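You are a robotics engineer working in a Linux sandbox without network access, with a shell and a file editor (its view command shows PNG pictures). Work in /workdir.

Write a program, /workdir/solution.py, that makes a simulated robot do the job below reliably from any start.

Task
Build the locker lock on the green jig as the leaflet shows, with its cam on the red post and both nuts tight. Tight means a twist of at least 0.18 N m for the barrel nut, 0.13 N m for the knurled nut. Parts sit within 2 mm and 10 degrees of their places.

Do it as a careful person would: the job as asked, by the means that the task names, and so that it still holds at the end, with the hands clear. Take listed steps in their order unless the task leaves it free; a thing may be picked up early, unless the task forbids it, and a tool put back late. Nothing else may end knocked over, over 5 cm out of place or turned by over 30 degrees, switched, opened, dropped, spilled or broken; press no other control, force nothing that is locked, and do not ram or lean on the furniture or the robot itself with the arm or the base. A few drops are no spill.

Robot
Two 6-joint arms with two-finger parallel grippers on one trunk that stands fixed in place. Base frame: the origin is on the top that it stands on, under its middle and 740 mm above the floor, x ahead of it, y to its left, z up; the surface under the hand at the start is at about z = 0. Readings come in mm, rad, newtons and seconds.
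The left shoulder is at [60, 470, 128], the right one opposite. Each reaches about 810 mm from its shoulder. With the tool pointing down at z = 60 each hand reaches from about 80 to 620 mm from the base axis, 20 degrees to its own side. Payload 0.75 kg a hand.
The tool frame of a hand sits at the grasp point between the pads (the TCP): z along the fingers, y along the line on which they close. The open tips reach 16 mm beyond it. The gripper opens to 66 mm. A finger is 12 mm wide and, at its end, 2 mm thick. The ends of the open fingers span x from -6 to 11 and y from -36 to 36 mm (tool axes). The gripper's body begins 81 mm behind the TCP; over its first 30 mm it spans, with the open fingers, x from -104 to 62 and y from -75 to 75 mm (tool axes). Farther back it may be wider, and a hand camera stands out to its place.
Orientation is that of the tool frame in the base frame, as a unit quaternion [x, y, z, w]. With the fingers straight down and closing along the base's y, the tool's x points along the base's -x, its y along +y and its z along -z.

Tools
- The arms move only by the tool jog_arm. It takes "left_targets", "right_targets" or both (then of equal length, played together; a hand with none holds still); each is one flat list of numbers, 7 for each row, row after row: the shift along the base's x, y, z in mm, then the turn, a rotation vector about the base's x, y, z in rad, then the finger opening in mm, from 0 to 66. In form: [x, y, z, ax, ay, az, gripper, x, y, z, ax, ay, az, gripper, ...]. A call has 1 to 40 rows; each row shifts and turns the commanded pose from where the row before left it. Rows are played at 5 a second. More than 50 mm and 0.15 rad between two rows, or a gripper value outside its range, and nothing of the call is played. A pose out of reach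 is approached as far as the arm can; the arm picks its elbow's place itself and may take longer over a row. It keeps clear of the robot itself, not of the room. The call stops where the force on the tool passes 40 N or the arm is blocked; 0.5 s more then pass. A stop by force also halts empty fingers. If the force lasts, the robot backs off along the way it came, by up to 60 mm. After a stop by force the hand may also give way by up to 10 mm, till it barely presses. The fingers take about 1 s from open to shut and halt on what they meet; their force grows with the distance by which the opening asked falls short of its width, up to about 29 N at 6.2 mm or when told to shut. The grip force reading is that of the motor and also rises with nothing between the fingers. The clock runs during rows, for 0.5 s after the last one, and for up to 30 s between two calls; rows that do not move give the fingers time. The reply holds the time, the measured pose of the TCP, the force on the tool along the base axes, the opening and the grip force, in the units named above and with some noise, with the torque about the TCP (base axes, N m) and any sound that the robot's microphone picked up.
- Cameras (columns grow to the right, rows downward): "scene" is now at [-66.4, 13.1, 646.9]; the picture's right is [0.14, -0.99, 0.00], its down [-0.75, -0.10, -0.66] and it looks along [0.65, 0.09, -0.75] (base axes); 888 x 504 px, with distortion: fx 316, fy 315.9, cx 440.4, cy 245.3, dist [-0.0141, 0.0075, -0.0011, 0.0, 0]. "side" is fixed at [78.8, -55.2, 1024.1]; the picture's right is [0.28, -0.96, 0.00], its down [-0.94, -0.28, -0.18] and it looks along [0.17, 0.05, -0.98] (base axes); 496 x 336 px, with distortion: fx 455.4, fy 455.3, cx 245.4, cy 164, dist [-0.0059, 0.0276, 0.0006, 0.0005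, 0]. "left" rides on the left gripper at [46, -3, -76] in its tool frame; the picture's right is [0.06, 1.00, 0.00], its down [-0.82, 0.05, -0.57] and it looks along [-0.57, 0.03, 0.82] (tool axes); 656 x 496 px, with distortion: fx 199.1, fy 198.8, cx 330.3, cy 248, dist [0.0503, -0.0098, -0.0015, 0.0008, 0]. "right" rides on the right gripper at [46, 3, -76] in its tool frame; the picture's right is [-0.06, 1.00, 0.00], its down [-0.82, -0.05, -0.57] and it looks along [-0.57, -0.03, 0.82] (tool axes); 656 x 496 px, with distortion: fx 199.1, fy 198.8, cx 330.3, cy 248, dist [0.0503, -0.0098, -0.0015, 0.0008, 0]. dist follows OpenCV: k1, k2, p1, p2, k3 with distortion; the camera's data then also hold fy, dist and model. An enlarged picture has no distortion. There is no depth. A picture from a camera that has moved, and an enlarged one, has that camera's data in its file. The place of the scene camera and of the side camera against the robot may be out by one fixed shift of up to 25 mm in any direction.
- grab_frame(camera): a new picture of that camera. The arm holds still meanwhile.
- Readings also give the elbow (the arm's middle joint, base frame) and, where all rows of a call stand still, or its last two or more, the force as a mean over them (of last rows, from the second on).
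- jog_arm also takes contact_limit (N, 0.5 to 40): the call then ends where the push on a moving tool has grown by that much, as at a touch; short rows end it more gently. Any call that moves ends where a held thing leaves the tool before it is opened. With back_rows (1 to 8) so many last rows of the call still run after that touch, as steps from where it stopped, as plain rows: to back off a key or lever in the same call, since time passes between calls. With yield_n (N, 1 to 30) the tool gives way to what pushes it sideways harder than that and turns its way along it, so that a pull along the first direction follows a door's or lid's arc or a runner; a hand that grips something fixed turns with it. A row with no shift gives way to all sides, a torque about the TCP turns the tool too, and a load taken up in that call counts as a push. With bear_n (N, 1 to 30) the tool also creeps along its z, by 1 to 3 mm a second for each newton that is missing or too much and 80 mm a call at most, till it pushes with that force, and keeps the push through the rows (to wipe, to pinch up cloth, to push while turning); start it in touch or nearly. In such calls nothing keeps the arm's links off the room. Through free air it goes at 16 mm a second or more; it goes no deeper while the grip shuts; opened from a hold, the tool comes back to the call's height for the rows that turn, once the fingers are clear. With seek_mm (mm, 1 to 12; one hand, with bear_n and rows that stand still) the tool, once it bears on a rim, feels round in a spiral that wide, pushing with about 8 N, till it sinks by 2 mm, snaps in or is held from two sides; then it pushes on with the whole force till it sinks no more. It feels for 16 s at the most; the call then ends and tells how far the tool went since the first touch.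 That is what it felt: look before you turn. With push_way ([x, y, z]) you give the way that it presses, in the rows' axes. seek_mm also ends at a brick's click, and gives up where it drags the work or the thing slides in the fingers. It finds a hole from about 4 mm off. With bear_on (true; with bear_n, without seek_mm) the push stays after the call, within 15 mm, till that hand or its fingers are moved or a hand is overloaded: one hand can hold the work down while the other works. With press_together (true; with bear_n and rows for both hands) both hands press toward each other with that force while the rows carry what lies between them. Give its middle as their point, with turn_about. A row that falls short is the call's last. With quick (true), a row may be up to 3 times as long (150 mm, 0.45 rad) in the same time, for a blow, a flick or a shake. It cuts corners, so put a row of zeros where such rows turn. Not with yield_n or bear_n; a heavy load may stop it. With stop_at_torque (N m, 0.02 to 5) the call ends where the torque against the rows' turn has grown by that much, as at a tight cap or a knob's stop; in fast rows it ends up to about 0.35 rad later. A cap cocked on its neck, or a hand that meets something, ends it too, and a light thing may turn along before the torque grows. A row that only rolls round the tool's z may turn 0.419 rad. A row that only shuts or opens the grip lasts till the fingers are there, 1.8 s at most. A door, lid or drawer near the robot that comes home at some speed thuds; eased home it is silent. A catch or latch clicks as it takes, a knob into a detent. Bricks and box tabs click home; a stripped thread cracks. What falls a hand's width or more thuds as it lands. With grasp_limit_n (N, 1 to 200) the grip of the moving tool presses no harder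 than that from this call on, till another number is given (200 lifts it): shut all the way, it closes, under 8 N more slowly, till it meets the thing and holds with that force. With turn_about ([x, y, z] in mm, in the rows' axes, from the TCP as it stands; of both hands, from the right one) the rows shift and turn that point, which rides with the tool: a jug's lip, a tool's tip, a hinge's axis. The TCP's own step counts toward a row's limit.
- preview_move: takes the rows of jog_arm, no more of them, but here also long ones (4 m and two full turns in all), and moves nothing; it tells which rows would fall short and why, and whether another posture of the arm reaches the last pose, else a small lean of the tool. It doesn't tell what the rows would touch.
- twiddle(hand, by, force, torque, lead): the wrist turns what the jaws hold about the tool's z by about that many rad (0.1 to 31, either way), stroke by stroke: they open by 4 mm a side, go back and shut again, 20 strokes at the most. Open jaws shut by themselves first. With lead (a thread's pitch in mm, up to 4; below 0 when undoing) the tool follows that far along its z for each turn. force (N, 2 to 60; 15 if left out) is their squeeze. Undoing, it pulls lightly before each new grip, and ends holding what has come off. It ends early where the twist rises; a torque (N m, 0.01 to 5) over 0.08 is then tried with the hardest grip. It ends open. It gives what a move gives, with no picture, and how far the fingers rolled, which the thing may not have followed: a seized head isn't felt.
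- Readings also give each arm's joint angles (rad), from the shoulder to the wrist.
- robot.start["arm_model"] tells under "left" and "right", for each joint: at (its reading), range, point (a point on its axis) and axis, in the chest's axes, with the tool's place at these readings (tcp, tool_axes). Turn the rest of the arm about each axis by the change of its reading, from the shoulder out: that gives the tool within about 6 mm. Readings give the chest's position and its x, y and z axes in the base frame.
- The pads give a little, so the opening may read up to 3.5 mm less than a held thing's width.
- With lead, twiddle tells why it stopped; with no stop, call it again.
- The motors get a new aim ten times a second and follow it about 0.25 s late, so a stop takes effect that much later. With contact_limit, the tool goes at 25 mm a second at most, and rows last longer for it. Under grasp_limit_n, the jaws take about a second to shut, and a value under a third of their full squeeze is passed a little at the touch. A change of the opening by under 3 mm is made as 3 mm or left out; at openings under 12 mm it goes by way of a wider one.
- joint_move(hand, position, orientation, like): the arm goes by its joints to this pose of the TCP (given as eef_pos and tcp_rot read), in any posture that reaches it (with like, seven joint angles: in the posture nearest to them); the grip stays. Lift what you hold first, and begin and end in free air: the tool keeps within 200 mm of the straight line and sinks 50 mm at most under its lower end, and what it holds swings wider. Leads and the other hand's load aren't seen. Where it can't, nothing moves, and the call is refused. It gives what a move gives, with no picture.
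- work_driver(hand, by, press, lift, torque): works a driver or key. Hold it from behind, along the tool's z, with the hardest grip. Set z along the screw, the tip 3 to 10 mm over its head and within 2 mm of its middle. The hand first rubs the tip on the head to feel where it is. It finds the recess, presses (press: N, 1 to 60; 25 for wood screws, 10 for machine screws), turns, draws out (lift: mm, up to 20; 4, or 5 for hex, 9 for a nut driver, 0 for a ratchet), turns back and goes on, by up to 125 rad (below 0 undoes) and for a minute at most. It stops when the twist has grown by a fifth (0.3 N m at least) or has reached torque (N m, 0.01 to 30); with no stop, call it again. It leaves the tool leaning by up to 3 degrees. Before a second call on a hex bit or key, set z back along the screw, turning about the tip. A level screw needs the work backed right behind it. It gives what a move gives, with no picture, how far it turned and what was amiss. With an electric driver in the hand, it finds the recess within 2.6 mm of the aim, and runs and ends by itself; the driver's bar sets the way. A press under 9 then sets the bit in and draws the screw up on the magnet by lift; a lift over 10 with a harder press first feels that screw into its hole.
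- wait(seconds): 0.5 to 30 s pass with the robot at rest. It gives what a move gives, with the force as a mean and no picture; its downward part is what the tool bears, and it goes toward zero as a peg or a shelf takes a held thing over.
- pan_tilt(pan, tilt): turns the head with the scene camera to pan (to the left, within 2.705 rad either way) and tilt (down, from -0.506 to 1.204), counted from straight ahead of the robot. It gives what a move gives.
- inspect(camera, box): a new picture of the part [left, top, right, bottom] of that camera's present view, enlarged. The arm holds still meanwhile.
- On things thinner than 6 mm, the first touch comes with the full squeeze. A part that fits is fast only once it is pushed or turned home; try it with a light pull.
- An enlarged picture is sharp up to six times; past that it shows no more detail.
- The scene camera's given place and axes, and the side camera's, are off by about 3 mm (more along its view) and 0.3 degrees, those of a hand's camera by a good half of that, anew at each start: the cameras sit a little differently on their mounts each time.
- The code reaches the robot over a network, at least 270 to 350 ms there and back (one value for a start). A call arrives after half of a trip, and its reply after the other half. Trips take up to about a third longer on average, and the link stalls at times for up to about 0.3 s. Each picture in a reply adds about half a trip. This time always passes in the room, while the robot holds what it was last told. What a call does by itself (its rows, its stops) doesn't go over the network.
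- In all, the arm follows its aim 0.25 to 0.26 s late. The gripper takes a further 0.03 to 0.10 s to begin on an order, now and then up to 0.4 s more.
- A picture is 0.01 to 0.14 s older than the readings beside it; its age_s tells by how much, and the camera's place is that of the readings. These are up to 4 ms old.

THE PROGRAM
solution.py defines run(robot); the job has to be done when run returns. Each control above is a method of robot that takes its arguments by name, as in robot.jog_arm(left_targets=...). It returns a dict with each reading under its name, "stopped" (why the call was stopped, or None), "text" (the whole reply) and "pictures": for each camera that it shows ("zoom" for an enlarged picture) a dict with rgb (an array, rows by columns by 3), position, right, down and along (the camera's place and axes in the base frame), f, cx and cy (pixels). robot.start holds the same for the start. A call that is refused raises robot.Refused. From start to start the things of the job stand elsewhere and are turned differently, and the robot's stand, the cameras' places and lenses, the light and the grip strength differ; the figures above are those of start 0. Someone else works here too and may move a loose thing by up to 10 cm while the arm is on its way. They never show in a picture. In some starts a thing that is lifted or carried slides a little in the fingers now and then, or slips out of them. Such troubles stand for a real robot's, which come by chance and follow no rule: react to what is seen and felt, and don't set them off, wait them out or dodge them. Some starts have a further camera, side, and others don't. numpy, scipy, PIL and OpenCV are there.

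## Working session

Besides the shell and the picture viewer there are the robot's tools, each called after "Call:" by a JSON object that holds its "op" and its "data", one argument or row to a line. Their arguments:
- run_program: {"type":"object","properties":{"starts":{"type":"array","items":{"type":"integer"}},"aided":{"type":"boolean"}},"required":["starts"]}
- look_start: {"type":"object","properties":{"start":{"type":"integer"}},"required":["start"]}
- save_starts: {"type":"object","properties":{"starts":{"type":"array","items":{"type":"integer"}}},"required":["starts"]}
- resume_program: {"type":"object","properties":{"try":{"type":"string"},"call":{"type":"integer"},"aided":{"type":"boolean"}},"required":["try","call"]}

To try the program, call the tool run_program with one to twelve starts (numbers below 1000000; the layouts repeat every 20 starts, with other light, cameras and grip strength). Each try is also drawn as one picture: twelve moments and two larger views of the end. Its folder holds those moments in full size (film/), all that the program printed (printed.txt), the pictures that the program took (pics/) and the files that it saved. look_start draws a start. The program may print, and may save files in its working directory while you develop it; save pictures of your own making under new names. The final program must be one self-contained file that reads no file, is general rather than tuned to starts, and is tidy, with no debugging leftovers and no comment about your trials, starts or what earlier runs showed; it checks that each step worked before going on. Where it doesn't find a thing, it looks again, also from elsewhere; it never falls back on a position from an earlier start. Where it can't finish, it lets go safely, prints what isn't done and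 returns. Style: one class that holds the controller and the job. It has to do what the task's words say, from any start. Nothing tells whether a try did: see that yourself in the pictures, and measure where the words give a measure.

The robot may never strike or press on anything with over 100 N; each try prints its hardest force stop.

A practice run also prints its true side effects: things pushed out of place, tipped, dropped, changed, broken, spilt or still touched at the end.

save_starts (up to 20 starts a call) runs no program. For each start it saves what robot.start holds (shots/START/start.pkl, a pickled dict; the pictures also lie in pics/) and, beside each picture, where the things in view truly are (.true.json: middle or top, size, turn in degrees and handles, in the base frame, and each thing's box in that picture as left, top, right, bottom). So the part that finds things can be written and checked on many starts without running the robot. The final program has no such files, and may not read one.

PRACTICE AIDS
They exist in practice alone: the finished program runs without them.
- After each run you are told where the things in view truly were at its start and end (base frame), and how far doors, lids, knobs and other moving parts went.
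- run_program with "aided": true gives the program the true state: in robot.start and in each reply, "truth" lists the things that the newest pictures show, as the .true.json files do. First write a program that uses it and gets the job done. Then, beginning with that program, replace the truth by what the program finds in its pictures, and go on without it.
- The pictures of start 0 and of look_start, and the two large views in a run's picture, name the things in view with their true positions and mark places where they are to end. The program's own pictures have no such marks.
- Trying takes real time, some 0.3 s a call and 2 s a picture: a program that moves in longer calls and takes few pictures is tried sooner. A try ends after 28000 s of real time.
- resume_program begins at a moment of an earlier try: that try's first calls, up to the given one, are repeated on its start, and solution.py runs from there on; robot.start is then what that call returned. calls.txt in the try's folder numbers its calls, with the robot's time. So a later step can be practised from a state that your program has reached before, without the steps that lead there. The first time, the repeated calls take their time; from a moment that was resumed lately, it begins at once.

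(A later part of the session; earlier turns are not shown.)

Call:
{"op": "run_program", "data": {
  "starts": [0,1,2,3,4,5,9,12],
  "aided": true
}}

```text
start 0: the program ran to its end; ended at 25 s after 14 calls; force stops 0; side effects: none; picture: runs/021_start0/film.png
truly, at the start (base frame, mm): locker plug middle [173.0, 222.0, 17.0], turned -6.0 degrees; threaded barrel middle [219.0, 237.0, 9.0], turned 173.0 degrees; door plate middle [337.0, 238.0, 21.0], turned -112.0 degrees; large washer middle [277.0, -140.0, 20.0], turned -80.0 degrees; drive washer middle [287.0, -194.0, 20.0], turned -80.0 degrees; locking cam middle [315.0, -245.0, 21.0], turned -80.0 degrees; barrel nut middle [420.0, -125.0, 4.0], turned -144.0 degrees; knurled nut middle [421.0, -323.0, 5.0], turned -96.0 degrees; washer board middle [312.0, -190.0, 10.0], turned -80.0 degrees; leaflet middle [594.0, -98.0, 133.0], turned -82.0 degrees; locker parts board middle [363.0, 228.0, 10.0], turned -112.0 degrees
truly, at the end (base frame, mm): locker plug middle [173.0, 222.0, 17.0], turned -6.0 degrees; threaded barrel middle [219.0, 237.0, 9.0], turned 173.0 degrees; door plate middle [337.0, 238.0, 21.0], turned -112.0 degrees; large washer middle [277.0, -140.0, 20.0], turned -80.0 degrees; drive washer middle [287.0, -194.0, 20.0], turned -80.0 degrees; locking cam middle [315.0, -245.0, 21.0], turned -80.0 degrees; barrel nut middle [420.0, -125.0, 4.0], turned -144.0 degrees; knurled nut middle [421.0, -323.0, 5.0], turned -96.0 degrees; locker parts board middle [363.0, 228.0, 10.0], turned -112.0 degrees; washer board middle [312.0, -190.0, 10.0], turned -80.0 degrees; leaflet middle [594.0, -98.0, 133.0], turned -82.0 degrees; sealed carton middle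 [670.0, -460.0, 33.0], turned -86.0 degrees
END: RuntimeError: a pose is out of the left arm's reach

start 1: the program ran to its end; ended at 836 s after 572 calls; force stops 0; side effects: none; picture: runs/021_start1/film.png
truly, at the start (base frame, mm): locker plug middle [236.0, 18.0, 25.0], turned 93.0 degrees; threaded barrel middle [101.0, 151.0, 9.0], turned 30.0 degrees; door plate middle [196.0, 226.0, 21.0], turned -89.0 degrees; large washer middle [158.0, -158.0, 20.0], turned -106.0 degrees; drive washer middle [143.0, -211.0, 20.0], turned -106.0 degrees; locking cam middle [146.0, -269.0, 21.0], turned -106.0 degrees; barrel nut middle [345.0, 162.0, 4.0], turned 103.0 degrees; knurled nut middle [200.0, -36.0, 13.0], turned 121.0 degrees; leaflet middle [507.0, 51.0, 133.0], turned -84.0 degrees; locker parts board middle [224.0, 227.0, 10.0], turned -89.0 degrees; sealed carton middle [570.0, 424.0, 98.0], turned -99.0 degrees; washer board middle [168.0, -218.0, 10.0], turned -106.0 degrees; sealed carton middle [570.0, 430.0, 33.0], turned -94.0 degrees
truly, at the end (base frame, mm): locker plug middle [215.0, -10.0, 45.0], turned 91.0 degrees; threaded barrel middle [215.0, -10.0, 40.0], turned 81.0 degrees; door plate middle [215.0, -10.0, 35.0], turned -90.0 degrees; large washer middle [215.0, -10.0, 38.0], turned -107.0 degrees; drive washer middle [215.0, -10.0, 50.0], turned -89.0 degrees; locking cam middle [238.0, -10.0, 52.0], turned -91.0 degrees; barrel nut middle [215.0, -10.0, 42.0], turned 157.0 degrees; knurled nut middle [208.0, -36.0, 13.0], turned 121.0 degrees; sealed carton middle [570.0, -460.0, 33.0], turned -86.0 degrees; locker parts board middle [224.0, 227.0, 10.0], turned -89.0 degrees; sealed carton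 middle [570.0, 424.0, 98.0], turned -99.0 degrees; sealed carton middle [570.0, 430.0, 33.0], turned -94.0 degrees; washer board middle [168.0, -218.0, 10.0], turned -106.0 degrees; leaflet middle [507.0, 51.0, 133.0], turned -84.0 degrees; sealed carton middle [570.0, -775.0, 33.0], turned -94.0 degrees
Trying again: the jaws missed the knurled nut.
Trying again: there is no room to grip the knurled nut.
Trying again: the knurled nut is not where it was.
Trying again: there is no room to grip the knurled nut.
Trying again: there is no room to grip the knurled nut.
END: RuntimeError: the knurled nut could not be fitted

start 2: the program ran to its end; ended at 52 s after 25 calls; force stops 0; side effects: none; picture: runs/021_start2/film.png
truly, at the start (base frame, mm): locker plug middle [274.0, 178.0, 27.0], turned -89.0 degrees; threaded barrel middle [333.0, 132.0, 9.0], turned -1.0 degrees; door plate middle [190.0, 248.0, 21.0], turned -88.0 degrees; large washer middle [297.0, -84.0, 20.0], turned -83.0 degrees; drive washer middle [304.0, -139.0, 20.0], turned -83.0 degrees; locking cam middle [329.0, -191.0, 21.0], turned -83.0 degrees; barrel nut middle [161.0, -293.0, 4.0], turned -121.0 degrees; knurled nut middle [143.0, 10.0, 5.0], turned -113.0 degrees; washer board middle [329.0, -136.0, 10.0], turned -83.0 degrees; leaflet middle [515.0, -16.0, 133.0], turned -88.0 degrees; locker parts board middle [218.0, 249.0, 10.0], turned -88.0 degrees
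truly, at the end (base frame, mm): locker plug middle [274.0, 178.0, 27.0], turned -89.0 degrees; threaded barrel middle [333.0, 132.0, 9.0], turned -1.0 degrees; door plate middle [190.0, 248.0, 21.0], turned -88.0 degrees; large washer middle [297.0, -84.0, 20.0], turned -83.0 degrees; drive washer middle [304.0, -139.0, 20.0], turned -83.0 degrees; locking cam middle [329.0, -191.0, 21.0], turned -83.0 degrees; barrel nut middle [161.0, -293.0, 4.0], turned -121.0 degrees; knurled nut middle [143.0, 10.0, 5.0], turned -113.0 degrees; washer board middle [329.0, -136.0, 10.0], turned -83.0 degrees; leaflet middle [515.0, -16.0, 133.0], turned -88.0 degrees; sealed carton middle [620.0, 474.0, 98.0], turned -99.0 degrees; locker parts board middle [218.0, 249.0, 10.0], turned -88.0 degrees; sealed carton middle [620.0, 480.0, 33.0], turned -94.0 degrees
END: RuntimeError: a pose is out of the right arm's reach

start 3: the program ran to its end; ended at 1045 s after 651 calls; force stops 0; side effects: none; picture: runs/021_start3/film.png
truly, at the start (base frame, mm): locker plug middle [249.0, 88.0, 8.0], turned 179.0 degrees; threaded barrel middle [420.0, 270.0, 9.0], turned -11.0 degrees; door plate middle [180.0, 202.0, 21.0], turned -87.0 degrees; large washer middle [273.0, -172.0, 20.0], turned -111.0 degrees; drive washer middle [253.0, -224.0, 20.0], turned -111.0 degrees; locking cam middle [251.0, -282.0, 21.0], turned -111.0 degrees; barrel nut middle [353.0, -48.0, 4.0], turned 154.0 degrees; knurled nut middle [271.0, 33.0, 15.0], turned 148.0 degrees; washer board middle [277.0, -233.0, 10.0], turned -111.0 degrees; leaflet middle [517.0, -72.0, 133.0], turned -94.0 degrees; locker parts board middle [208.0, 203.0, 10.0], turned -87.0 degrees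; sealed carton middle [570.0, 424.0, 98.0], turned -99.0 degrees; sealed carton middle [570.0, -460.0, 33.0], turned -86.0 degrees
truly, at the end (base frame, mm): locker plug middle [215.0, -10.0, 46.0], turned 86.0 degrees; threaded barrel middle [215.0, -10.0, 40.0], turned 82.0 degrees; door plate middle [215.0, -10.0, 35.0], turned -90.0 degrees; large washer middle [215.0, -10.0, 38.0], turned -111.0 degrees; drive washer middle [215.0, -10.0, 50.0], turned -96.0 degrees; locking cam middle [237.0, -10.0, 52.0], turned -91.0 degrees; barrel nut middle [215.0, -10.0, 42.0], turned -80.0 degrees; knurled nut middle [215.0, -10.0, 58.0], turned -110.0 degrees; sealed carton middle [570.0, 424.0, 98.0], turned -99.0 degrees; sealed carton middle [570.0, -460.0, 33.0], turned -86.0 degrees; sealed carton middle [570.0, 430.0, 33.0], turned -94.0 degrees; washer board middle [277.0, -233.0, 10.0], turned -111.0 degrees; locker parts board middle [208.0, 203.0, 10.0], turned -87.0 degrees; sealed carton middle [570.0, -775.0, 33.0], turned -94.0 degrees; leaflet middle [517.0, -72.0, 133.0], turned -94.0 degrees
Trying again: the plug is not where it was.
Trying again: the left arm did not get there: stopped in row 7 (left hand): the held thing left the tool; the commanded pose is now the measured one.

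start 4: the program ran to its end; ended at 458 s after 241 calls; force stops 0; side effects: none; picture: runs/021_start4/film.png
truly, at the start (base frame, mm): locker plug middle [16.0, 181.0, 17.0], turned 164.0 degrees; threaded barrel middle [80.0, 347.0, 15.0], turned -20.0 degrees; door plate middle [91.0, 253.0, 21.0], turned -93.0 degrees; large washer middle [110.0, -120.0, 20.0], turned -90.0 degrees; drive washer middle [110.0, -175.0, 20.0], turned -90.0 degrees; locking cam middle [128.0, -230.0, 21.0], turned -90.0 degrees; barrel nut middle [188.0, -49.0, 4.0], turned -29.0 degrees; knurled nut middle [-18.0, -135.0, 5.0], turned -27.0 degrees; sealed carton middle [470.0, -410.0, 33.0], turned -86.0 degrees; sealed carton middle [470.0, -725.0, 33.0], turned -94.0 degrees; sealed carton middle [470.0, 474.0, 98.0], turned -99.0 degrees; leaflet middle [353.0, 105.0, 133.0], turned -94.0 degrees; locker parts board middle [119.0, 251.0, 10.0], turned -93.0 degrees; sealed carton middle [470.0, 480.0, 33.0], turned -94.0 degrees; washer board middle [136.0, -175.0, 10.0], turned -90.0 degrees
truly, at the end (base frame, mm): locker plug middle [115.0, 40.0, 45.0], turned -90.0 degrees; threaded barrel middle [315.0, 399.0, 9.0], turned -179.0 degrees; door plate middle [91.0, 251.0, 21.0], turned -93.0 degrees; large washer middle [110.0, -120.0, 20.0], turned -90.0 degrees; drive washer middle [110.0, -175.0, 20.0], turned -90.0 degrees; locking cam middle [128.0, -230.0, 21.0], turned -90.0 degrees; barrel nut middle [188.0, -49.0, 4.0], turned -29.0 degrees; knurled nut middle [-18.0, -135.0, 5.0], turned -27.0 degrees; sealed carton middle [470.0, 474.0, 98.0], turned -99.0 degrees; sealed carton middle [470.0, 480.0, 33.0], turned -94.0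 degrees; sealed carton middle [470.0, -410.0, 33.0], turned -86.0 degrees; locker parts board middle [119.0, 249.0, 10.0], turned -93.0 degrees; sealed carton middle [470.0, -725.0, 33.0], turned -94.0 degrees; leaflet middle [353.0, 105.0, 133.0], turned -94.0 degrees; washer board middle [136.0, -175.0, 10.0], turned -90.0 degrees
Trying again: the left arm did not get there: out of reach.
Trying again: the left arm did not get there: out of reach.
Trying again: the left arm did not get there: out of reach.
Trying again: the left arm did not get there: out of reach.
Trying again: the left arm has no clear way.
END: RuntimeError: the barrel could not be fitted

start 5: the program ran to its end; ended at 811 s after 477 calls; force stops 0; side effects: none; picture: runs/021_start5/film.png
truly, at the start (base frame, mm): locker plug middle [214.0, 135.0, 27.0], turned 72.0 degrees; threaded barrel middle [190.0, 356.0, 9.0], turned -141.0 degrees; door plate middle [151.0, 161.0, 21.0], turned -90.0 degrees; large washer middle [179.0, -179.0, 20.0], turned -93.0 degrees; drive washer middle [176.0, -234.0, 20.0], turned -93.0 degrees; locking cam middle [191.0, -290.0, 21.0], turned -93.0 degrees; barrel nut middle [247.0, -115.0, 4.0], turned 87.0 degrees; knurled nut middle [-9.0, -120.0, 5.0], turned -150.0 degrees; leaflet middle [430.0, 77.0, 133.0], turned -101.0 degrees; washer board middle [202.0, -236.0, 10.0], turned -93.0 degrees; locker parts board middle [179.0, 161.0, 10.0], turned -90.0 degrees; sealed carton middle [520.0, -460.0, 33.0], turned -86.0 degrees; sealed carton middle [520.0, 424.0, 98.0], turned -99.0 degrees
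truly, at the end (base frame, mm): locker plug middle [165.0, -10.0, 46.0], turned 86.0 degrees; threaded barrel middle [165.0, -10.0, 40.0], turned -98.0 degrees; door plate middle [165.0, -10.0, 35.0], turned -90.0 degrees; large washer middle [165.0, -10.0, 38.0], turned -95.0 degrees; drive washer middle [165.0, -10.0, 50.0], turned -96.0 degrees; locking cam middle [188.0, -11.0, 52.0], turned -91.0 degrees; barrel nut middle [165.0, -10.0, 42.0], turned -141.0 degrees; knurled nut middle [165.0, -10.0, 58.0], turned 95.0 degrees; sealed carton middle [520.0, 424.0, 98.0], turned -99.0 degrees; sealed carton middle [520.0, 430.0, 33.0], turned -94.0 degrees; sealed carton middle [520.0, -460.0, 33.0], turned -86.0 degrees; washer board middle [202.0, -236.0, 10.0], turned -93.0 degrees; sealed carton middle [520.0, -775.0, 33.0], turned -94.0 degrees; locker parts board middle [179.0, 161.0, 10.0], turned -90.0 degrees; leaflet middle [430.0, 77.0, 133.0], turned -101.0 degrees

start 9: the program ran to its end; ended at 755 s after 497 calls; force stops 1, the hardest at 54 N; side effects: none; picture: runs/021_start9/film.png
truly, at the start (base frame, mm): locker plug middle [208.0, 322.0, 8.0], turned 67.0 degrees; threaded barrel middle [283.0, 45.0, 15.0], turned -128.0 degrees; door plate middle [242.0, 200.0, 21.0], turned -54.0 degrees; large washer middle [119.0, -116.0, 20.0], turned -104.0 degrees; drive washer middle [105.0, -169.0, 20.0], turned -104.0 degrees; locking cam middle [110.0, -227.0, 21.0], turned -104.0 degrees; barrel nut middle [128.0, -168.0, 14.0], turned 136.0 degrees; knurled nut middle [298.0, -382.0, 5.0], turned -83.0 degrees; leaflet middle [493.0, -96.0, 133.0], turned -93.0 degrees; locker parts board middle [265.0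, 216.0, 10.0], turned -54.0 degrees; washer board middle [130.0, -175.0, 10.0], turned -104.0 degrees; sealed carton middle [570.0, 424.0, 98.0], turned -99.0 degrees; sealed carton middle [570.0, 430.0, 33.0], turned -94.0 degrees
truly, at the end (base frame, mm): locker plug middle [215.0, -10.0, 45.0], turned -91.0 degrees; threaded barrel middle [215.0, -10.0, 40.0], turned -91.0 degrees; door plate middle [215.0, -10.0, 35.0], turned -90.0 degrees; large washer middle [245.0, -29.0, 9.0], turned -109.0 degrees; drive washer middle [105.0, -169.0, 20.0], turned -104.0 degrees; locking cam middle [110.0, -227.0, 21.0], turned -104.0 degrees; barrel nut middle [128.0, -168.0, 14.0], turned 136.0 degrees; knurled nut middle [298.0, -382.0, 5.0], turned -83.0 degrees; washer board middle [130.0, -175.0, 10.0], turned -104.0 degrees; leaflet middle [493.0, -96.0, 133.0], turned -93.0 degrees; locker parts board middle [265.0, 216.0, 10.0], turned -54.0 degrees; sealed carton middle [570.0, -460.0, 33.0], turned -86.0 degrees; sealed carton middle [570.0, -775.0, 33.0], turned -94.0 degrees
Trying again: the right arm did not get there: stopped in row 11 (right hand): the held thing left the tool; the commanded pose is now the measured one.
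Trying again: the right arm did not get there: stopped in row 5 (right hand): the force on the tool passed its limit at 54 N (the readings are from after the stop); the commanded pose is now the measured one.
Trying again: the jaws missed the large washer.
Trying again: the jaws missed the large washer.
Trying again: the jaws missed the large washer.
END: RuntimeError: the large washer could not be fitted

start 12: the program ran to its end; ended at 1441 s after 879 calls; force stops 0; side effects: none; picture: runs/021_start12/film.png
truly, at the start (base frame, mm): locker plug middle [227.0, 200.0, 17.0], turned 42.0 degrees; threaded barrel middle [166.0, 340.0, 14.0], turned -13.0 degrees; door plate middle [72.0, 281.0, 21.0], turned -119.0 degrees; large washer middle [99.0, -83.0, 20.0], turned -97.0 degrees; drive washer middle [93.0, -138.0, 20.0], turned -97.0 degrees; locking cam middle [105.0, -195.0, 21.0], turned -97.0 degrees; barrel nut middle [-5.0, -166.0, 4.0], turned -57.0 degrees; knurled nut middle [72.0, -334.0, 5.0], turned -86.0 degrees; sealed carton middle [470.0, -410.0, 33.0], turned -86.0 degrees; sealed carton middle [470.0, 474.0, 98.0], turned -99.0 degrees; sealed carton middle [470.0, 480.0, 33.0], turned -94.0 degrees; sealed carton middle [470.0, -725.0, 33.0], turned -94.0 degrees; leaflet middle [403.0, 55.0, 133.0], turned -93.0 degrees; locker parts board middle [97.0, 268.0, 10.0], turned -119.0 degrees
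truly, at the end (base frame, mm): locker plug middle [115.0, 40.0, 46.0], turned 86.0 degrees; threaded barrel middle [115.0, 40.0, 40.0], turned 82.0 degrees; door plate middle [115.0, 40.0, 35.0], turned 90.0 degrees; large washer middle [115.0, 40.0, 38.0], turned -94.0 degrees; drive washer middle [115.0, 40.0, 50.0], turned -97.0 degrees; locking cam middle [137.0, 39.0, 52.0], turned -92.0 degrees; barrel nut middle [115.0, 40.0, 42.0], turned -26.0 degrees; knurled nut middle [115.0, 40.0, 58.0], turned 99.0 degrees; sealed carton middle [470.0, 474.0, 98.0], turned -99.0 degrees; sealed carton middle [470.0, 480.0, 33.0], turned -94.0 degrees; sealed carton middle [470.0, -410.0, 33.0], turned -86.0 degrees; sealed carton middle [470.0, -725.0, 33.0], turned -94.0 degrees; locker parts board middle [97.0, 268.0, 10.0], turned -119.0 degrees; leaflet middle [403.0, 55.0, 133.0], turned -93.0 degrees; washer board middle [119.0, -141.0, 10.0], turned -97.0 degrees
Trying again: the left arm did not get there: out of reach.
Trying again: the left arm did not get there: out of reach.
Trying again: the left arm did not get there: stopped in row 8 (left hand): the held thing left the tool; the commanded pose is now the measured one.
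Trying again: the barrel nut is not where it was.
Trying again: the drive washer does not go on.
Trying again: there is no good grip on the knurled nut.
Trying again: there is no good grip on the knurled nut.
```

```bash
cd /workdir; for d in runs/021_*; do echo $d $(tail -1 $d/debug.txt) $(stat -c %y $d/debug.txt | cut -c12-19); done; for s in 5 3 12; do echo == $s; tools/f runs/021_start$s 200 | grep -E "stroke|tighten" | sed -E 's/ lean \[[^]]*\]//; s/ +/ /g' | awk '/stroke/{ if ($4=="True"||$3<7) print; next} {print}' | cut -c1-130; done
```

```text
runs/021_start0 [14] calls 14 real 18 in robot 17 05:52:17
runs/021_start1 [572] calls 572 real 866 in robot 733 06:06:42
runs/021_start12 [879] calls 879 real 1511 in robot 1301 06:17:10
runs/021_start2 [25] calls 25 real 33 in robot 29 05:52:49
runs/021_start3 [651] calls 651 real 1114 in robot 967 06:10:48
runs/021_start4 [241] calls 241 real 484 in robot 325 06:00:01
runs/021_start5 [477] calls 477 real 838 in robot 763 06:06:15
runs/021_start9 [497] calls 497 real 805 in robot 597 06:05:26
== 5
[290] stroke 4.10 True 2.04 [ 0.13 0.24 54.62] yaw -36.9 w 26.60 -0.16 1.60 [-126.0, 90.0, -99.0]
[292] tighten 2.05 0.01 lag -21.20 w 25.90 [-0.1 -0.1 54.71] yaw -37.5 [-127.0, 90.0, -99.0]
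[293] tighten 2.07 0.18 lag -27.77 w 25.90 [ 0.02 0.04 54.72] yaw -38.8 [-128.0, 90.0, -99.0]
[294] tighten 2.09 0.31 lag -34.37 w 25.90 [ 0.02 -0.17 54.81] yaw -40.2 [-130.0, 90.0, -99.0]
[295] tighten 2.13 0.25 lag -32.04 w 25.90 [-0. -0.17 54.71] yaw -42.1 [-132.0, 90.0, -100.0]
[296] tighten 2.15 0.29 lag -40.52 w 25.90 [-0. -0.17 54.71] yaw -43.3 [-133.0, 90.0, -100.0]
[297] tighten 2.18 0.29 lag -35.60 w 25.90 [ 0.01 -0.14 54.62] yaw -45.3 [-135.0, 90.0, -100.0]
[298] tighten 2.21 0.38 lag -41.43 w 25.90 [-0.02 -0.19 54.65] yaw -46.7 [-136.0, 90.0, -100.0]
[299] tighten 2.24 0.38 lag -42.81 w 25.90 [-0. -0.19 54.65] yaw -48.3 [-138.0, 90.0, -100.0]
[300] tighten 2.27 0.31 lag -41.50 w 25.90 [ 0.01 -0.11 54.65] yaw -50.1 [-139.0, 90.0, -100.0]
[301] tighten 2.29 0.43 lag -46.46 w 25.90 [-0.09 -0.07 54.64] yaw -51.6 [-141.0, 90.0, -100.0]
[302] tighten 2.32 0.45 lag -45.15 w 25.90 [-0.08 -0.06 54.65] yaw -53.3 [-142.0, 90.0, -100.0]
[450] stroke 1.53 False 2.79 [ 0.57 0.49 71.07] yaw -80.1 w 20.90 0.01 2.70 [-166.0, 85.0, -99.0]
[459] stroke -3.23 True -0.68 [ 0.14 0.6 72.62] yaw 119.1 w 20.20 -0.08 2.20 [104.0, 85.0, -98.0]
[461] tighten -0.67 0.12 lag -19.50 w 20.20 [ 0.25 0.59 72.71] yaw 118.4 [104.0, 84.0, -99.0]
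[462] tighten -0.64 0.13 lag -22.35 w 20.20 [ 0.25 0.47 72.71] yaw 116.9 [102.0, 83.0, -99.0]
[463] tighten -0.62 0.25 lag -33.48 w 20.20 [ 0.26 0.5 72.69] yaw 115.8 [101.0, 82.0, -99.0]
[464] tighten -0.59 0.23 lag -31.86 w 20.20 [ 0.11 0.4 72.7 ] yaw 113.9 [99.0, 82.0, -99.0]
[465] tighten -0.56 0.28 lag -35.80 w 20.20 [ 0.22 0.38 72.7 ] yaw 112.4 [98.0, 82.0, -99.0]
[466] tighten -0.53 0.28 lag -35.83 w 20.20 [ 0.15 0.41 72.71] yaw 110.7 [96.0, 82.0, -99.0]
[467] tighten -0.50 0.26 lag -33.03 w 20.20 [ 0.22 0.28 72.71] yaw 108.8 [95.0, 81.0, -99.0]
[468] tighten -0.48 0.33 lag -38.62 w 20.20 [ 0.23 0.25 72.69] yaw 107.5 [94.0, 81.0, -99.0]
[469] tighten -0.44 0.25 lag -34.58 w 20.20 [ 0.22 0.17 72.69] yaw 105.5 [92.0, 81.0, -99.0]
[470] tighten -0.42 0.35 lag -38.97 w 20.20 [ 0.34 0.14 72.72] yaw 104.0 [91.0, 81.0, -99.0]
[471] tighten -0.38 0.32 lag -32.07 w 20.20 [ 0.31 0.18 72.71] yaw 101.9 [90.0, 81.0, -99.0]
== 3
[419] stroke 3.18 True 2.06 [-0.41 0.19 56.61] yaw -45.6 w 26.60 -0.18 2.30 [-75.0, 91.0, 82.0]
[421] tighten 2.06 0.03 lag -25.48 w 25.90 [-0.42 0.16 56.64] yaw -46.0 [-76.0, 91.0, 81.0]
[422] tighten 2.08 0.21 lag -36.42 w 25.90 [-0.37 0.25 56.6 ] yaw -47.0 [-77.0, 91.0, 80.0]
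[423] tighten 2.11 0.30 lag -44.19 w 25.90 [-0.38 0.25 56.51] yaw -48.3 [-78.0, 91.0, 80.0]
[424] tighten 2.14 0.37 lag -43.68 w 25.90 [-0.4 0.25 56.51] yaw -50.0 [-80.0, 91.0, 80.0]
[425] tighten 2.16 0.46 lag -47.75 w 25.90 [-0.5 0.26 56.51] yaw -51.5 [-81.0, 91.0, 80.0]
[622] stroke 3.98 False 2.79 [ 0.04 0.27 71.23] yaw -88.0 w 20.30 0.02 0.60 [-72.0, 85.0, 81.0]
[633] stroke 2.21 False 2.80 [-0.04 0.73 72.35] yaw -88.2 w 20.30 0.00 6.60 [-12.0, 85.0, 81.0]
[639] stroke -2.69 True -0.78 [-0.78 0.23 72.68] yaw 117.0 w 20.30 -0.03 2.10 [-107.0, 84.0, 82.0]
[641] tighten -0.77 0.16 lag -17.32 w 20.30 [-0.69 0.21 72.68] yaw 116.2 [-108.0, 83.0, 81.0]
[642] tighten -0.74 0.15 lag -19.58 w 20.30 [-0.79 0.22 72.68] yaw 114.6 [-109.0, 82.0, 81.0]
[643] tighten -0.71 0.26 lag -22.39 w 20.30 [-0.79 0.21 72.68] yaw 113.0 [-111.0, 82.0, 81.0]
[644] tighten -0.69 0.27 lag -27.42 w 20.30 [-0.8 0.22 72.77] yaw 111.6 [-112.0, 82.0, 81.0]
[645] tighten -0.65 0.34 lag -22.99 w 20.30 [-0.8 0.3 72.77] yaw 109.6 [-114.0, 81.0, 81.0]
== 12
[427] stroke 4.24 True 2.24 [ 0.54 -0.56 55.34] yaw -41.3 w 26.40 -0.12 0.30 [-11.0, 89.0, 82.0]
[429] tighten 2.25 0.12 lag -23.81 w 26.10 [ 0.45 -0.57 55.35] yaw -41.7 [-11.0, 89.0, 81.0]
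[430] tighten 2.28 0.17 lag -25.20 w 26.10 [ 0.53 -0.65 55.35] yaw -43.5 [-13.0, 89.0, 81.0]
[431] tighten 2.30 0.24 lag -33.71 w 26.10 [ 0.53 -0.67 55.34] yaw -44.7 [-14.0, 89.0, 81.0]
[432] tighten 2.33 0.26 lag -33.28 w 26.10 [ 0.52 -0.72 55.33] yaw -46.4 [-16.0, 89.0, 80.0]
[433] tighten 2.36 0.27 lag -36.49 w 26.10 [ 0.52 -0.68 55.36] yaw -47.9 [-18.0, 89.0, 80.0]
[434] tighten 2.39 0.30 lag -35.21 w 26.10 [ 0.52 -0.67 55.36] yaw -49.7 [-19.0, 89.0, 80.0]
[435] tighten 2.42 0.29 lag -35.70 w 26.10 [ 0.52 -0.72 55.35] yaw -51.4 [-21.0, 89.0, 80.0]
[436] tighten 2.45 0.36 lag -38.92 w 26.10 [ 0.52 -0.73 55.24] yaw -52.9 [-22.0, 89.0, 80.0]
[437] tighten 2.48 0.37 lag -39.41 w 26.10 [ 0.52 -0.73 55.24] yaw -54.7 [-24.0, 89.0, 80.0]
[438] tighten 2.50 0.43 lag -44.35 w 26.10 [ 0.43 -0.7 55.25] yaw -56.0 [-26.0, 89.0, 80.0]
[439] tighten 2.53 0.49 lag -45.58 w 26.10 [ 0.44 -0.7 55.25] yaw -57.7 [-27.0, 89.0, 80.0]
[851] stroke 2.44 False 2.79 [ 0.39 0.91 71.83] yaw -72.4 w 20.30 0.10 7.60 [-177.0, 85.0, 82.0]
[857] stroke -3.17 True -1.30 [ 0.49 0.56 73.12] yaw 161.6 w 20.30 -0.03 -0.10 [118.0, 86.0, 82.0]
[859] tighten -1.28 0.06 lag -15.25 w 20.30 [ 0.4 0.73 73.03] yaw 160.7 [117.0, 85.0, 82.0]
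[860] tighten -1.26 0.17 lag -18.58 w 20.30 [ 0.39 0.73 73.02] yaw 159.1 [115.0, 84.0, 82.0]
[861] tighten -1.23 0.16 lag -23.84 w 20.30 [ 0.38 0.72 73.03] yaw 157.6 [114.0, 84.0, 82.0]
[862] tighten -1.20 0.14 lag -18.92 w 20.30 [ 0.39 0.7 73.02] yaw 155.7 [112.0, 83.0, 82.0]
[863] tighten -1.17 0.20 lag -26.12 w 20.30 [ 0.41 0.61 73.02] yaw 154.3 [110.0, 83.0, 82.0]
[864] tighten -1.14 0.17 lag -23.13 w 20.30 [ 0.42 0.61 73.02] yaw 152.5 [109.0, 83.0, 82.0]
[865] tighten -1.11 0.20 lag -19.61 w 20.30 [ 0.42 0.62 73.02] yaw 150.6 [107.0, 83.0, 82.0]
[866] tighten -1.09 0.25 lag -29.30 w 20.30 [ 0.42 0.61 73.02] yaw 149.4 [105.0, 83.0, 82.0]
[867] tighten -1.06 0.24 lag -29.60 w 20.30 [ 0.41 0.62 73.02] yaw 147.7 [104.0, 82.0, 82.0]
[868] tighten -1.03 0.21 lag -29.89 w 20.30 [ 0.42 0.54 73.02] yaw 146.0 [102.0, 82.0, 82.0]
[869] tighten -1.00 0.28 lag -32.72 w 20.30 [ 0.41 0.51 73.01] yaw 144.4 [101.0, 82.0, 82.0]
[870] tighten -0.97 0.26 lag -34.87 w 20.30 [ 0.4 0.51 73.01] yaw 142.8 [99.0, 82.0, 82.0]
[871] tighten -0.94 0.27 lag -28.83 w 20.30 [ 0.31 0.51 73.01] yaw 140.8 [97.0, 81.0, 82.0]
[872] tighten -0.91 0.30 lag -36.55 w 20.30 [ 0.41 0.52 73.01] yaw 139.5 [96.0, 81.0, 82.0]
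[873] tighten -0.88 0.33 lag -34.24 w 20.30 [ 0.4 0.44 73.01] yaw 137.6 [94.0, 81.0, 82.0]
```

```bash
cd /workdir; cat > tools/g <<'E'
#!/bin/bash
# g run from to [all] : debug lines between two call numbers
d=$(ls -d /workdir/runs/$1 | tail -1)
if [ -z "$4" ]; then F='\]   (glide|steer|sink|travel|cand)|sight|board|leaflet|calibrated|\] jig|aside \[0. 0. 1.\]'; else F='zzzz'; fi
awk -F'[][]' -v a=$2 -v b=$3 '$2+0>=a && $2+0<=b' $d/debug.txt | grep -vE "$F" | sed -E 's/ +/ /g; s/\[ /[/g; s/ \]/]/g; s/([0-9]\.[0-9])[0-9]([] ])/\1\2/2g' | cut -c1-190
E
chmod +x tools/g; tools/g 021_start9 30 420 | grep -v "found" | head -120
```

```text
[33] DUMP plug clock 65.80
[61] plan plug left 26.61 open 30 pitch 72.0 tool [-2.1 330.2 19.8] yaw -53.2 lean [-3.8 29.5]
[63] look plug 0.76 like 0.3 rest -0.3 [4.4 317.7 10.4] yaw 140.8 lean [-33.2 45.9] [0.8 0.5 -0.5] off [-3. -0.3 -0.3] tilt 99/99 yaw 141/67.0
[63] plan plug left 26.84 open 30 pitch 72.0 tool [-1.2 330.6 19.5] yaw -52.8 lean [-3.5 28.9]
[65] again plug 0.69 [4.3 318.0 10.5] yaw 140.8 lean [-33.2 45.8] [-0.1 0.3 0.1 -0.0 -0.0 0.0]
[71] width 15.00 [-0.4 -1.2 1.3 -0.9 -0.5 0.9]
[73] again plug 0.58 [4.5 320.5 48.6] yaw 152.1 lean [-33.1 45.9] [-0.8 1.1 0.3 -6.4 9.8 -1.8]
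[73] setdown 24.47 [112.0 376.9 20.9] yaw 180.0 lean [26.8 -0.] part [98.4 377.0 11.0] yaw 10.1 lean [56.4 -0.4]
[83] again plug 0.72 [98.5 378.4 11.0] yaw -2.4 lean [56.7 -2.3] [-0.3 1.8 -0.2 -10.5 -2.5 0.2]
[84] plan plug left 18.66 open 30 pitch 65.0 tool [113.6 377.8 20.3] yaw 177.7 lean [31.3 -1.3]
[86] look plug 0.75 like 0.3 rest 0.0 [98.5 378.8 10.8] yaw 86.4 lean [56.7 -2.3] [-0.0 0.3 -0.1] off [-3.3 -1.1 0.3] tilt 98/99 yaw 86/4.0
[86] plan plug left 17.52 open 30 pitch 65.0 tool [113.6 378.2 20.1] yaw 177.6 lean [31.3 -1.3]
[88] again plug 0.72 [98.6 379. 11.0] yaw 86.5 lean [56.7 -2.4] [0.1 0.1 0.2 0.1 0.0 -0.0]
[93] width 15.00 [-1.0 -0.2 0.2 0.1 0.3 -0.3]
[95] again plug 0.69 [98.8 378.4 48.8] yaw 86.5 lean [56.7 -2.2] [-0.1 0.0 0.2 -0.4 -0.0 -0.0]
[95] setdown 12.13 [121.3 367.3 21.5] yaw -60.0 lean [19.7 -34.2] part [118.9 371.4 3.7] yaw -151.4 lean [-10.4 17.7]
[105] again plug 0.70 [119.6 369.5 0.0] yaw 28.7 lean [-0. -0.1] [0.8 -1.2 -3.1 15.2 -29.2 -176.8]
[106] plan plug left 0.04 open 30 pitch 0.0 tool [122.7 368.5 23.0] yaw -16.3 lean [-0. -0.1]
[108] look plug 0.66 like 0.2 rest 0.0 [119.8 369.2 0.0] yaw 29.0 lean [-0.1 0.] [0.1 -0.3 -0.0] off [-3.4 -1. 0.7] tilt 0/0 yaw 29/-61.0
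[108] plan plug left 0.00 open 30 pitch 0.0 tool [122.9 368.3 23.0] yaw -16.0 lean [-0.1 0.]
[110] again plug 0.70 [119.8 369.6 0.0] yaw 28.9 lean [-0.1 0.] [-0. 0.4 -0.0 0.0 -0.0 -0.0]
[115] width 15.00 [0.4 0.3 -0.3 -0.0 -1.1 0.5]
[117] again plug 0.68 [119.9 369.3 37.4] yaw 28.6 lean [0.2 0.2] [0.3 -0.1 0.0 -0.0 0.0 -0.1]
[119] lock 0.68 [-0.2 -0.4 0.2] yaw -0.0 lean [0.1 0.1]
[121] again plug 0.66 [0.4 0.0 65.0] yaw -0.1 lean [-0. -0.4] [-0. -0. -0.1 0.0 0.0 0.0]
[123] again plug 0.67 [-0.2 0.6 40.3] yaw -0.2 lean [-0. -0.1] [-0.0 0.0 0.1 -0. -0.0 -0.1]
[139] again plug 0.64 [0.1 0.1 28.0] yaw -0.2 lean [-0. -0.6] [-0.0 0.0 0.0 0.0 0.0 -0.0]
[139] inserted plug [0.13 0.1 28.0] yaw -0.2 lean [-0. -0.6]
[142] again plug 0.64 [-0.1 0.1 27.3] yaw -0.2 lean [0.1 -0.] [-0.3 -0.0 -0.6 -0.5 0.0 0.0]
[142] RELEASED plug [-0.18 0.1 27.3] yaw -0.2 lean [0.1 -0.] off [-4.7 0. -0.1] tilt 0/0 yaw -0/-90.0
[143] DUMP barrel clock 246.60
[143] plan barrel left 2.56 open 33.6 pitch 0.0 tool [76.6 52.2 24.2] yaw -42.9 lean [28.8 0.7]
[145] look barrel 0.66 like 0.9 rest 0.0 [64.2 53.8 7.3] yaw 138.2 lean [28.9 0.9] [0.2 -0.4 0.0] off [-4. -1.2 -0.3] tilt 30/31 yaw 138/-128.0
[145] plan barrel left 2.54 open 33.6 pitch 0.0 tool [76.9 51.9 24.2] yaw -41.8 lean [28.9 0.9]
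[147] again barrel 0.63 [64.3 54.0 7.3] yaw 138.7 lean [28.8 0.9] [0.1 0.1 -0.0 0.1 -0.0 0.3]
[153] width 18.80 [0.1 -0.5 0.9 0.4 0.1 0.2]
[155] again barrel 0.60 [64.0 55.8 41.5] yaw 138.4 lean [28.5 0.1] [0.2 -0.0 0.1 0.2 -0.6 -0.1]
[157] lock 0.58 [-0.3 0.1 27.9] yaw -0.0 lean [-0.1 0.]
[159] again barrel 0.63 [-0.6 1.0 69.5] yaw 179.8 lean [0.1 0.1] [-0.0 -0.0 0.0 -0.0 0.0 -0.]
[179] again barrel 0.66 [-0.2 -0.1 30.9] yaw -179.8 lean [-0.2 -0.3] [0.0 0. 0.1 0.0 -0.3 -0.]
[179] inserted barrel [-0.29 -0.1 30.9] yaw -179.8 lean [-0.2 -0.3]
[182] again barrel 0.67 [-0.6 0.4 30.8] yaw 179.3 lean [-0.5 -0.1] [-0.3 0.5 -0.0 -0.1 -0.3 -0.9]
[182] RELEASED barrel [-0.62 0.4 30.8] yaw 179.3 lean [-0.5 -0.1] off [-4.2 0.3 -0.7] tilt 1/0 yaw 179/-90.0
[183] DUMP door_plate clock 301.40
[183] plan door plate left 0.02 open 58 pitch 0.0 tool [29.3 207.1 33.7] yaw -54.0 lean [-0.1 -0.1]
[185] look door plate 0.85 like 0.9 rest 10.6 [27.6 209.9 20.6] yaw 36.1 lean [-0. -0.] [0.2 0.1 0.6] off [-3.7 -0.2 0.9] tilt 0/0 yaw 36/-54.0
[185] plan door plate left 0.00 open 58 pitch 0.0 tool [29.6 207.2 34.3] yaw -53.9 lean [-0. -0.]
[187] again door plate 0.85 [27.6 210.1 20.4] yaw 36.1 lean [-0. -0.] [-0.0 0.2 -0.2 0.0 0. 0.0]
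[191] width 43.20 [-0.3 1.2 -0.4 -0.6 -0.2 -0.2]
[193] again door plate 0.84 [25.6 210.1 58.8] yaw 35.9 lean [-0. -0.4] [-0.1 0.0 0.1 0.1 -0.0 -0.0]
[195] lock 0.77 [-0.9 -0.0 31.0] yaw 179.2 lean [-0. 0.1]
[197] again door plate 0.82 [0.8 1.9 65.2] yaw 0.0 lean [0.4 -0.4] [0.0 0. 0.0 0.0 0.3 -0.0]
[216] wiggle 0.50 [0.6 0.3 7.0 0.6 -0.2 0.1] 1.90
[224] again door plate 0.72 [-0.3 0.4 34.2] yaw 0.0 lean [-0.2 -0.1] [-0.0 0.0 0.0 -0.2 -0.1 -0.0]
[224] inserted door plate [-0.36 0.4 34.2] yaw 0.0 lean [-0.2 -0.1]
[227] again door plate 0.75 [-0.5 0.5 34.1] yaw 0.0 lean [-0.1 -0.2] [-0.2 0.1 -0.0 0.1 0.0 0.0]
[227] RELEASED door plate [-0.59 0.5 34.1] yaw 0.0 lean [-0.1 -0.2] off [-5.1 0.5 0.4] tilt 0/0 yaw 0/-90.0
[228] DUMP large_washer clock 362.20
[228] plan large washer right 0.55 open 46 pitch 0.0 tool [-96.0 -102.5 33.0] yaw 90.0 lean [-0. 0.]
[231] look large washer 0.81 like 0.8 rest 9.1 [-96.0 -106.1 19.1] yaw 0.0 lean [-0. -0.] [-0.0 -0.3 0.1] off [-4.6 -0.2 0.1] tilt 0/0 yaw 0/-104.0
[231] plan large washer right 0.01 open 46 pitch 0.0 tool [-96.0 -102.8 33.1] yaw 90.0 lean [-0. -0.]
[233] again large washer 0.76 [-96.1 -105.7 19.1] yaw 0.0 lean [0. -0.] [-0.0 0.4 0.0 0.0 0.0 0.]
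[238] width 30.00 [0.5 0.7 -0.4 -0.2 -0.5 -0.5]
[240] again large washer 0.83 [-95.5 -105.5 56.9] yaw -0.1 lean [-0.1 0.1] [-0.2 0.3 0.3 0.0 -0.1 0.]
[241] SAID stopped in row 11 (right hand): the held thing left the tool; the commanded pose is now the measured one
[241] TROUBLE the right arm did not get there: stopped in row 11 (right hand): the held thing left the tool; the commanded pose is now the measured one
[246] search lock large washer 0.26 0.0 [-2.3 1.2 47.1] yaw -176.4 lean [-28.1 -15.3] off [-37.4 19.8 38.9] tilt 34/0 yaw -176/-109.0 WRONG
[290] plan large washer right 65.83 open 46 pitch 0.0 tool [26.2 -18.7 22.] yaw 180.0 lean [-0. 0.]
[293] look large washer 0.65 like 0.8 rest 0.1 [30.2 -19.2 8.1] yaw -0.0 lean [0. -0.] [0.6 -0.4 0.1] off [-4.3 -0.4 0.1] tilt 0/0 yaw -0/-109.0
[293] plan large washer right 65.44 open 46 pitch 0.0 tool [26.9 -19.2 22.1] yaw 180.0 lean [0. -0.]
[295] again large washer 0.65 [30.1 -19.4 7.8] yaw 0.0 lean [0.1 0.] [-0.1 -0.2 -0.2 -0.0 0.0 0.]
[306] SAID stopped in row 5 (right hand): the force on the tool passed its limit at 54 N (the readings are from after the stop); the commanded pose is now the measured one
[306] TROUBLE the right arm did not get there: stopped in row 5 (right hand): the force on the tool passed its limit at 54 N (the readings are from after the stop); the commanded pose is now
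[353] plan large washer left 65.82 open 46 pitch 0.0 tool [26.5 -18.3 22.0] yaw -180.0 lean [-0. 0.]
[355] look large washer 0.53 like 0.8 rest -0.3 [29.8 -18.9 7.7] yaw 0.0 lean [-0. -0.] [-0.0 -0.5 -0.3] off [-4.7 -0.1 -0.3] tilt 0/0 yaw 0/-109.0
[355] plan large washer left 73.81 open 46 pitch 0.0 tool [26.5 -18.9 21.7] yaw -180.0 lean [-0. -0.]
[357] again large washer 0.52 [29.9 -19.1 8.0] yaw -0.0 lean [0. 0.] [0.1 -0.1 0.3 -0.0 0.0 -0.]
[368] width 0.00 [-2.6 0.4 12.9 0.2 0.7 0.1]
[368] TROUBLE the jaws missed the large washer
[414] plan large washer right 68.83 open 46 pitch 0.0 tool [32.8 -17.7 22.0] yaw 15.0 lean [-0. 0.]
[417] look large washer 0.65 like 0.8 rest -0.6 [30.1 -18.9 7.4] yaw -0.0 lean [0. 0.] [0.5 -0.3 -0.6] off [-4.3 -0.1 -0.6] tilt 0/0 yaw -0/-109.0
[417] plan large washer right 87.21 open 38 pitch 0.0 tool [33.3 -18.1 21.4] yaw 15.0 lean [0. 0.]
[419] again large washer 0.64 [29.9 -19.0 7.3] yaw -0.0 lean [0. 0.] [-0.2 -0.0 -0.0 -0. -0. 0.]
```

```bash
cd /workdir; tools/g 021_start3 30 230 | grep -vE "found.*off \[|again.*lean" | head -50; echo; tools/g 021_start4 85 420 | grep -vE "found.*off \[|again.*lean"  | head -50
```

```text
[33] DUMP plug clock 66.60
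[64] plan plug left 21.71 open 30 pitch 72.0 tool [34.4 95.6 17.2] yaw -82.0 lean [3.6 -25.7]
[66] look plug 0.57 like 0.3 rest -1.9 [31.6 115.7 8.8] yaw -26.7 lean [8. -56.] [-0.0 0.5 -1.9] off [-1.7 -2. -1.9] tilt 99/99 yaw -27/179.0
[66] plan plug left 24.18 open 30 pitch 72.0 tool [34.4 96.1 15.2] yaw -81.9 lean [3.7 -25.8]
[77] width 14.90 [-0.3 -0.4 0.6 -0.0 -0.4 0.1]
[79] setdown 12.98 [-132.5 197.0 24.3] yaw 120.0 lean [22. -38.] part [-133.8 199.0 3.7] yaw 167.7 lean [-9.9 18.]
[113] plan plug left 0.53 open 30 pitch 0.0 tool [-130.9 192.6 23.0] yaw -88.5 lean [-0.2 -0.2]
[115] look plug 0.16 like 0.0 rest 0.6 [-96.5 204.3 14.3] yaw -108.7 lean [-53.6 6.8] [34.3 8.4 14.3] off [4.2 102.5 -8.4] tilt 109/0 yaw -109/80.0 WRONG
[115] TROUBLE the plug is not where it was
[143] plan plug left 0.50 open 30 pitch 0.0 tool [-119.0 100.9 23.0] yaw -84.5 lean [-0.2 -0.]
[145] look plug 0.73 like 0.3 rest -0.3 [-119.5 103.9 -0.3] yaw 170.2 lean [-0. 0.2] [-0.2 -0.2 -0.3] off [-2.3 0. 0.3] tilt 0/0 yaw 170/80.0
[145] plan plug left 0.01 open 30 pitch 0.0 tool [-119.2 100.7 22.6] yaw -84.8 lean [-0. 0.2]
[152] width 15.00 [-0.3 -0.0 -0.3 -0.1 -0.7 -0.3]
[156] lock 0.77 [0.0 0.0 -0.0] yaw -0.0 lean [-0.1 0.]
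[178] inserted plug [-0.01 -0.1 28.0] yaw -179.6 lean [0.3 -0.3]
[181] RELEASED plug [0.04 -0. 27.1] yaw -179.5 lean [-0. 0.] off [-3.5 -2. -0.3] tilt 0/0 yaw -179/90.0
[182] DUMP barrel clock 307.60
[182] plan barrel left 2.37 open 33.6 pitch 0.0 tool [204.7 276.0 21.0] yaw -99.6 lean [0.1 0.1]
[184] look barrel 0.71 like 0.3 rest 0.0 [204.8 279.9 0.0] yaw 78.1 lean [0. 0.1] [-0.3 0.6 0.0] off [1.2 -5.4 -0.5] tilt 0/0 yaw 78/-11.0
[184] plan barrel left 1.79 open 33.6 pitch 0.0 tool [204.2 276.8 21.1] yaw -101.9 lean [0. 0.1]
[190] width 18.60 [0.1 -0.1 0.4 -0.1 -0.1 -0.4]
[194] lock 0.72 [-0.1 -0.0 27.3] yaw -179.6 lean [-0.1 -0.1]
[224] inserted barrel [-0.11 0.1 31.1] yaw -180.0 lean [-0.2 -0.7]
[227] RELEASED barrel [-0.14 0.1 30.7] yaw -179.6 lean [-0.6 -0.1] off [-3.7 -1.9 -0.8] tilt 1/0 yaw -180/90.0
[228] DUMP door_plate clock 372.20
[228] plan door plate left 0.15 open 58 pitch 0.0 tool [-34.8 208.3 33.8] yaw -87.0 lean [-0.1 0.1]
[230] look door plate 0.87 like 0.9 rest 10.3 [-35.3 211.4 20.2] yaw 3.1 lean [-0. -0.] [-0.4 -0.1 0.1] off [-0.3 -2. 0.5] tilt 0/0 yaw 3/-87.0
[230] plan door plate left 0.00 open 58 pitch 0.0 tool [-35.2 208.1 33.9] yaw -86.9 lean [-0. -0.]

[85] inserted plug [0.02 -1.1 39.5] yaw 90.0 lean [-0.1 0.4]
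[95] inserted plug [-0.45 -0.1 27.4] yaw 179.9 lean [0.5 -0.8]
[98] RELEASED plug [-0.17 -0.2 27.5] yaw -179.7 lean [-0.2 -0.1] off [-4.5 -0. 0.1] tilt 0/0 yaw -180/-90.0
[99] DUMP barrel clock 169.10
[99] plan barrel left 14.71 open 33.6 pitch 50.0 tool [-39.5 301.1 24.7] yaw -112.0 lean [-19.1 -14.7]
[101] look barrel 0.62 like 0.8 rest -0.3 [-35.9 302.2 7.0] yaw -112.6 lean [1.3 29.3] [-0.7 0.4 -0.2] off [0.5 0.5 -0.7] tilt 31/31 yaw -113/-20.0
[101] plan barrel left 14.57 open 33.6 pitch 50.0 tool [-39.5 301.3 24.6] yaw -108.1 lean [-15.8 -15.8]
[102] SAID left hand out of reach, approached as far as the arm can: row 5 (row 5: the arm would meet the robot's body; short by 7.0 mm and 0.0 rad)
[102] TROUBLE the left arm did not get there: out of reach
[127] plan barrel left 19.29 open 33.6 pitch 40.0 tool [-30.3 302.6 25.6] yaw -67.9 lean [18.2 -5.9]
[129] look barrel 0.63 like 0.9 rest -0.1 [-35.5 303. 7.2] yaw -113.1 lean [1.6 29.2] [-0.3 1.2 -0.1] off [0.9 1.2 -0.5] tilt 31/31 yaw -113/-20.0
[129] plan barrel left 19.04 open 33.6 pitch 40.0 tool [-30.6 303.9 25.4] yaw -68.4 lean [18.1 -6.]
[130] SAID left hand out of reach, approached as far as the arm can: row 4 (row 4: the arm would meet the robot's body; short by 11.0 mm and 0.0 rad)
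[130] TROUBLE the left arm did not get there: out of reach
[155] plan barrel left 20.27 open 33.6 pitch 65.0 tool [-38.4 304.1 26.5] yaw 70.5 lean [-22.2 -27.6]
[158] look barrel 0.60 like 0.9 rest -1.2 [-35.0 303.8 6.1] yaw 48.3 lean [1.3 29.1] [0.0 2.0 -1.2] off [1.3 2. -1.6] tilt 31/31 yaw 48/-20.0
[158] plan barrel left 23.94 open 28.6 pitch 72.0 tool [-40.9 306.1 24.0] yaw 60.7 lean [-35.6 -25.8]
[159] SAID left hand out of reach, approached as far as the arm can: row 8 (row 8: the arm would meet the robot's body; short by 9.0 mm and 0.0 rad)
[159] TROUBLE the left arm did not get there: out of reach
[185] plan barrel left 18.32 open 33.6 pitch 65.0 tool [-36.5 298.0 23.0] yaw -97.1 lean [-7.1 -31.8]
[187] look barrel 0.66 like 0.9 rest -0.8 [-35.4 302.9 6.4] yaw 65.8 lean [1.3 29.] [-0.3 1.1 -0.8] off [0.9 1.1 -1.2] tilt 30/31 yaw 66/-20.0
[187] plan barrel left 20.84 open 33.6 pitch 50.0 tool [-39.3 302.0 23.9] yaw -109.4 lean [-16.9 -15.8]
[189] look barrel 0.62 like 0.8 rest -0.3 [-35.7 302.3 7.0] yaw 67.1 lean [1.3 29.3] [-0.3 -0.6 0.6] off [0.6 0.6 -0.7] tilt 31/31 yaw 67/-20.0
[189] plan barrel left 20.55 open 33.6 pitch 50.0 tool [-39.5 301.4 24.6] yaw -108.4 lean [-16. -15.8]
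[190] SAID left hand out of reach, approached as far as the arm can: row 4 (row 4: the arm would meet the robot's body; short by 8.0 mm and 0.0 rad)
[190] TROUBLE the left arm did not get there: out of reach
[215] plan barrel left 22.14 open 33.6 pitch 50.0 tool [-25.8 304.1 22.5] yaw -44.7 lean [38. -2.]
[217] look barrel 0.65 like 0.9 rest -0.5 [-35.7 303.0 6.8] yaw -113.2 lean [1.9 29.2] [-0.6 1.2 -0.4] off [0.7 1.3 -0.9] tilt 31/31 yaw -113/-20.0
[217] plan barrel left 21.67 open 33.6 pitch 72.0 tool [-39.8 299.2 21.1] yaw -106.8 lean [-20.4 -33.8]
[219] look barrel 0.65 like 0.9 rest -0.9 [-35.0 302.9 6.4] yaw -114.1 lean [1.3 28.9] [0.6 -0.0 -0.4] off [1.3 1.2 -1.3] tilt 30/31 yaw -114/-20.0
[219] plan barrel left 21.54 open 33.6 pitch 72.0 tool [-39.4 299.0 20.6] yaw -107.1 lean [-21.5 -33.9]
[225] width 18.60 [0.0 0.7 0.7 -1.3 -0.3 -1.0]
[227] setdown 19.58 [200.0 363.6 19.5] yaw 90.0 lean [0. 42.6] part [199.9 358.4 5.1] yaw 89.1 lean [0.2 -20.5]
[238] plan barrel left 0.90 open 33.6 pitch 0.0 tool [199.6 362.8 20.1] yaw 91.4 lean [0.1 0.3]
[238] TROUBLE the left arm has no clear way
[241] Traceback (most recent call last):
[241] calls 241 real 484 in robot 325
```

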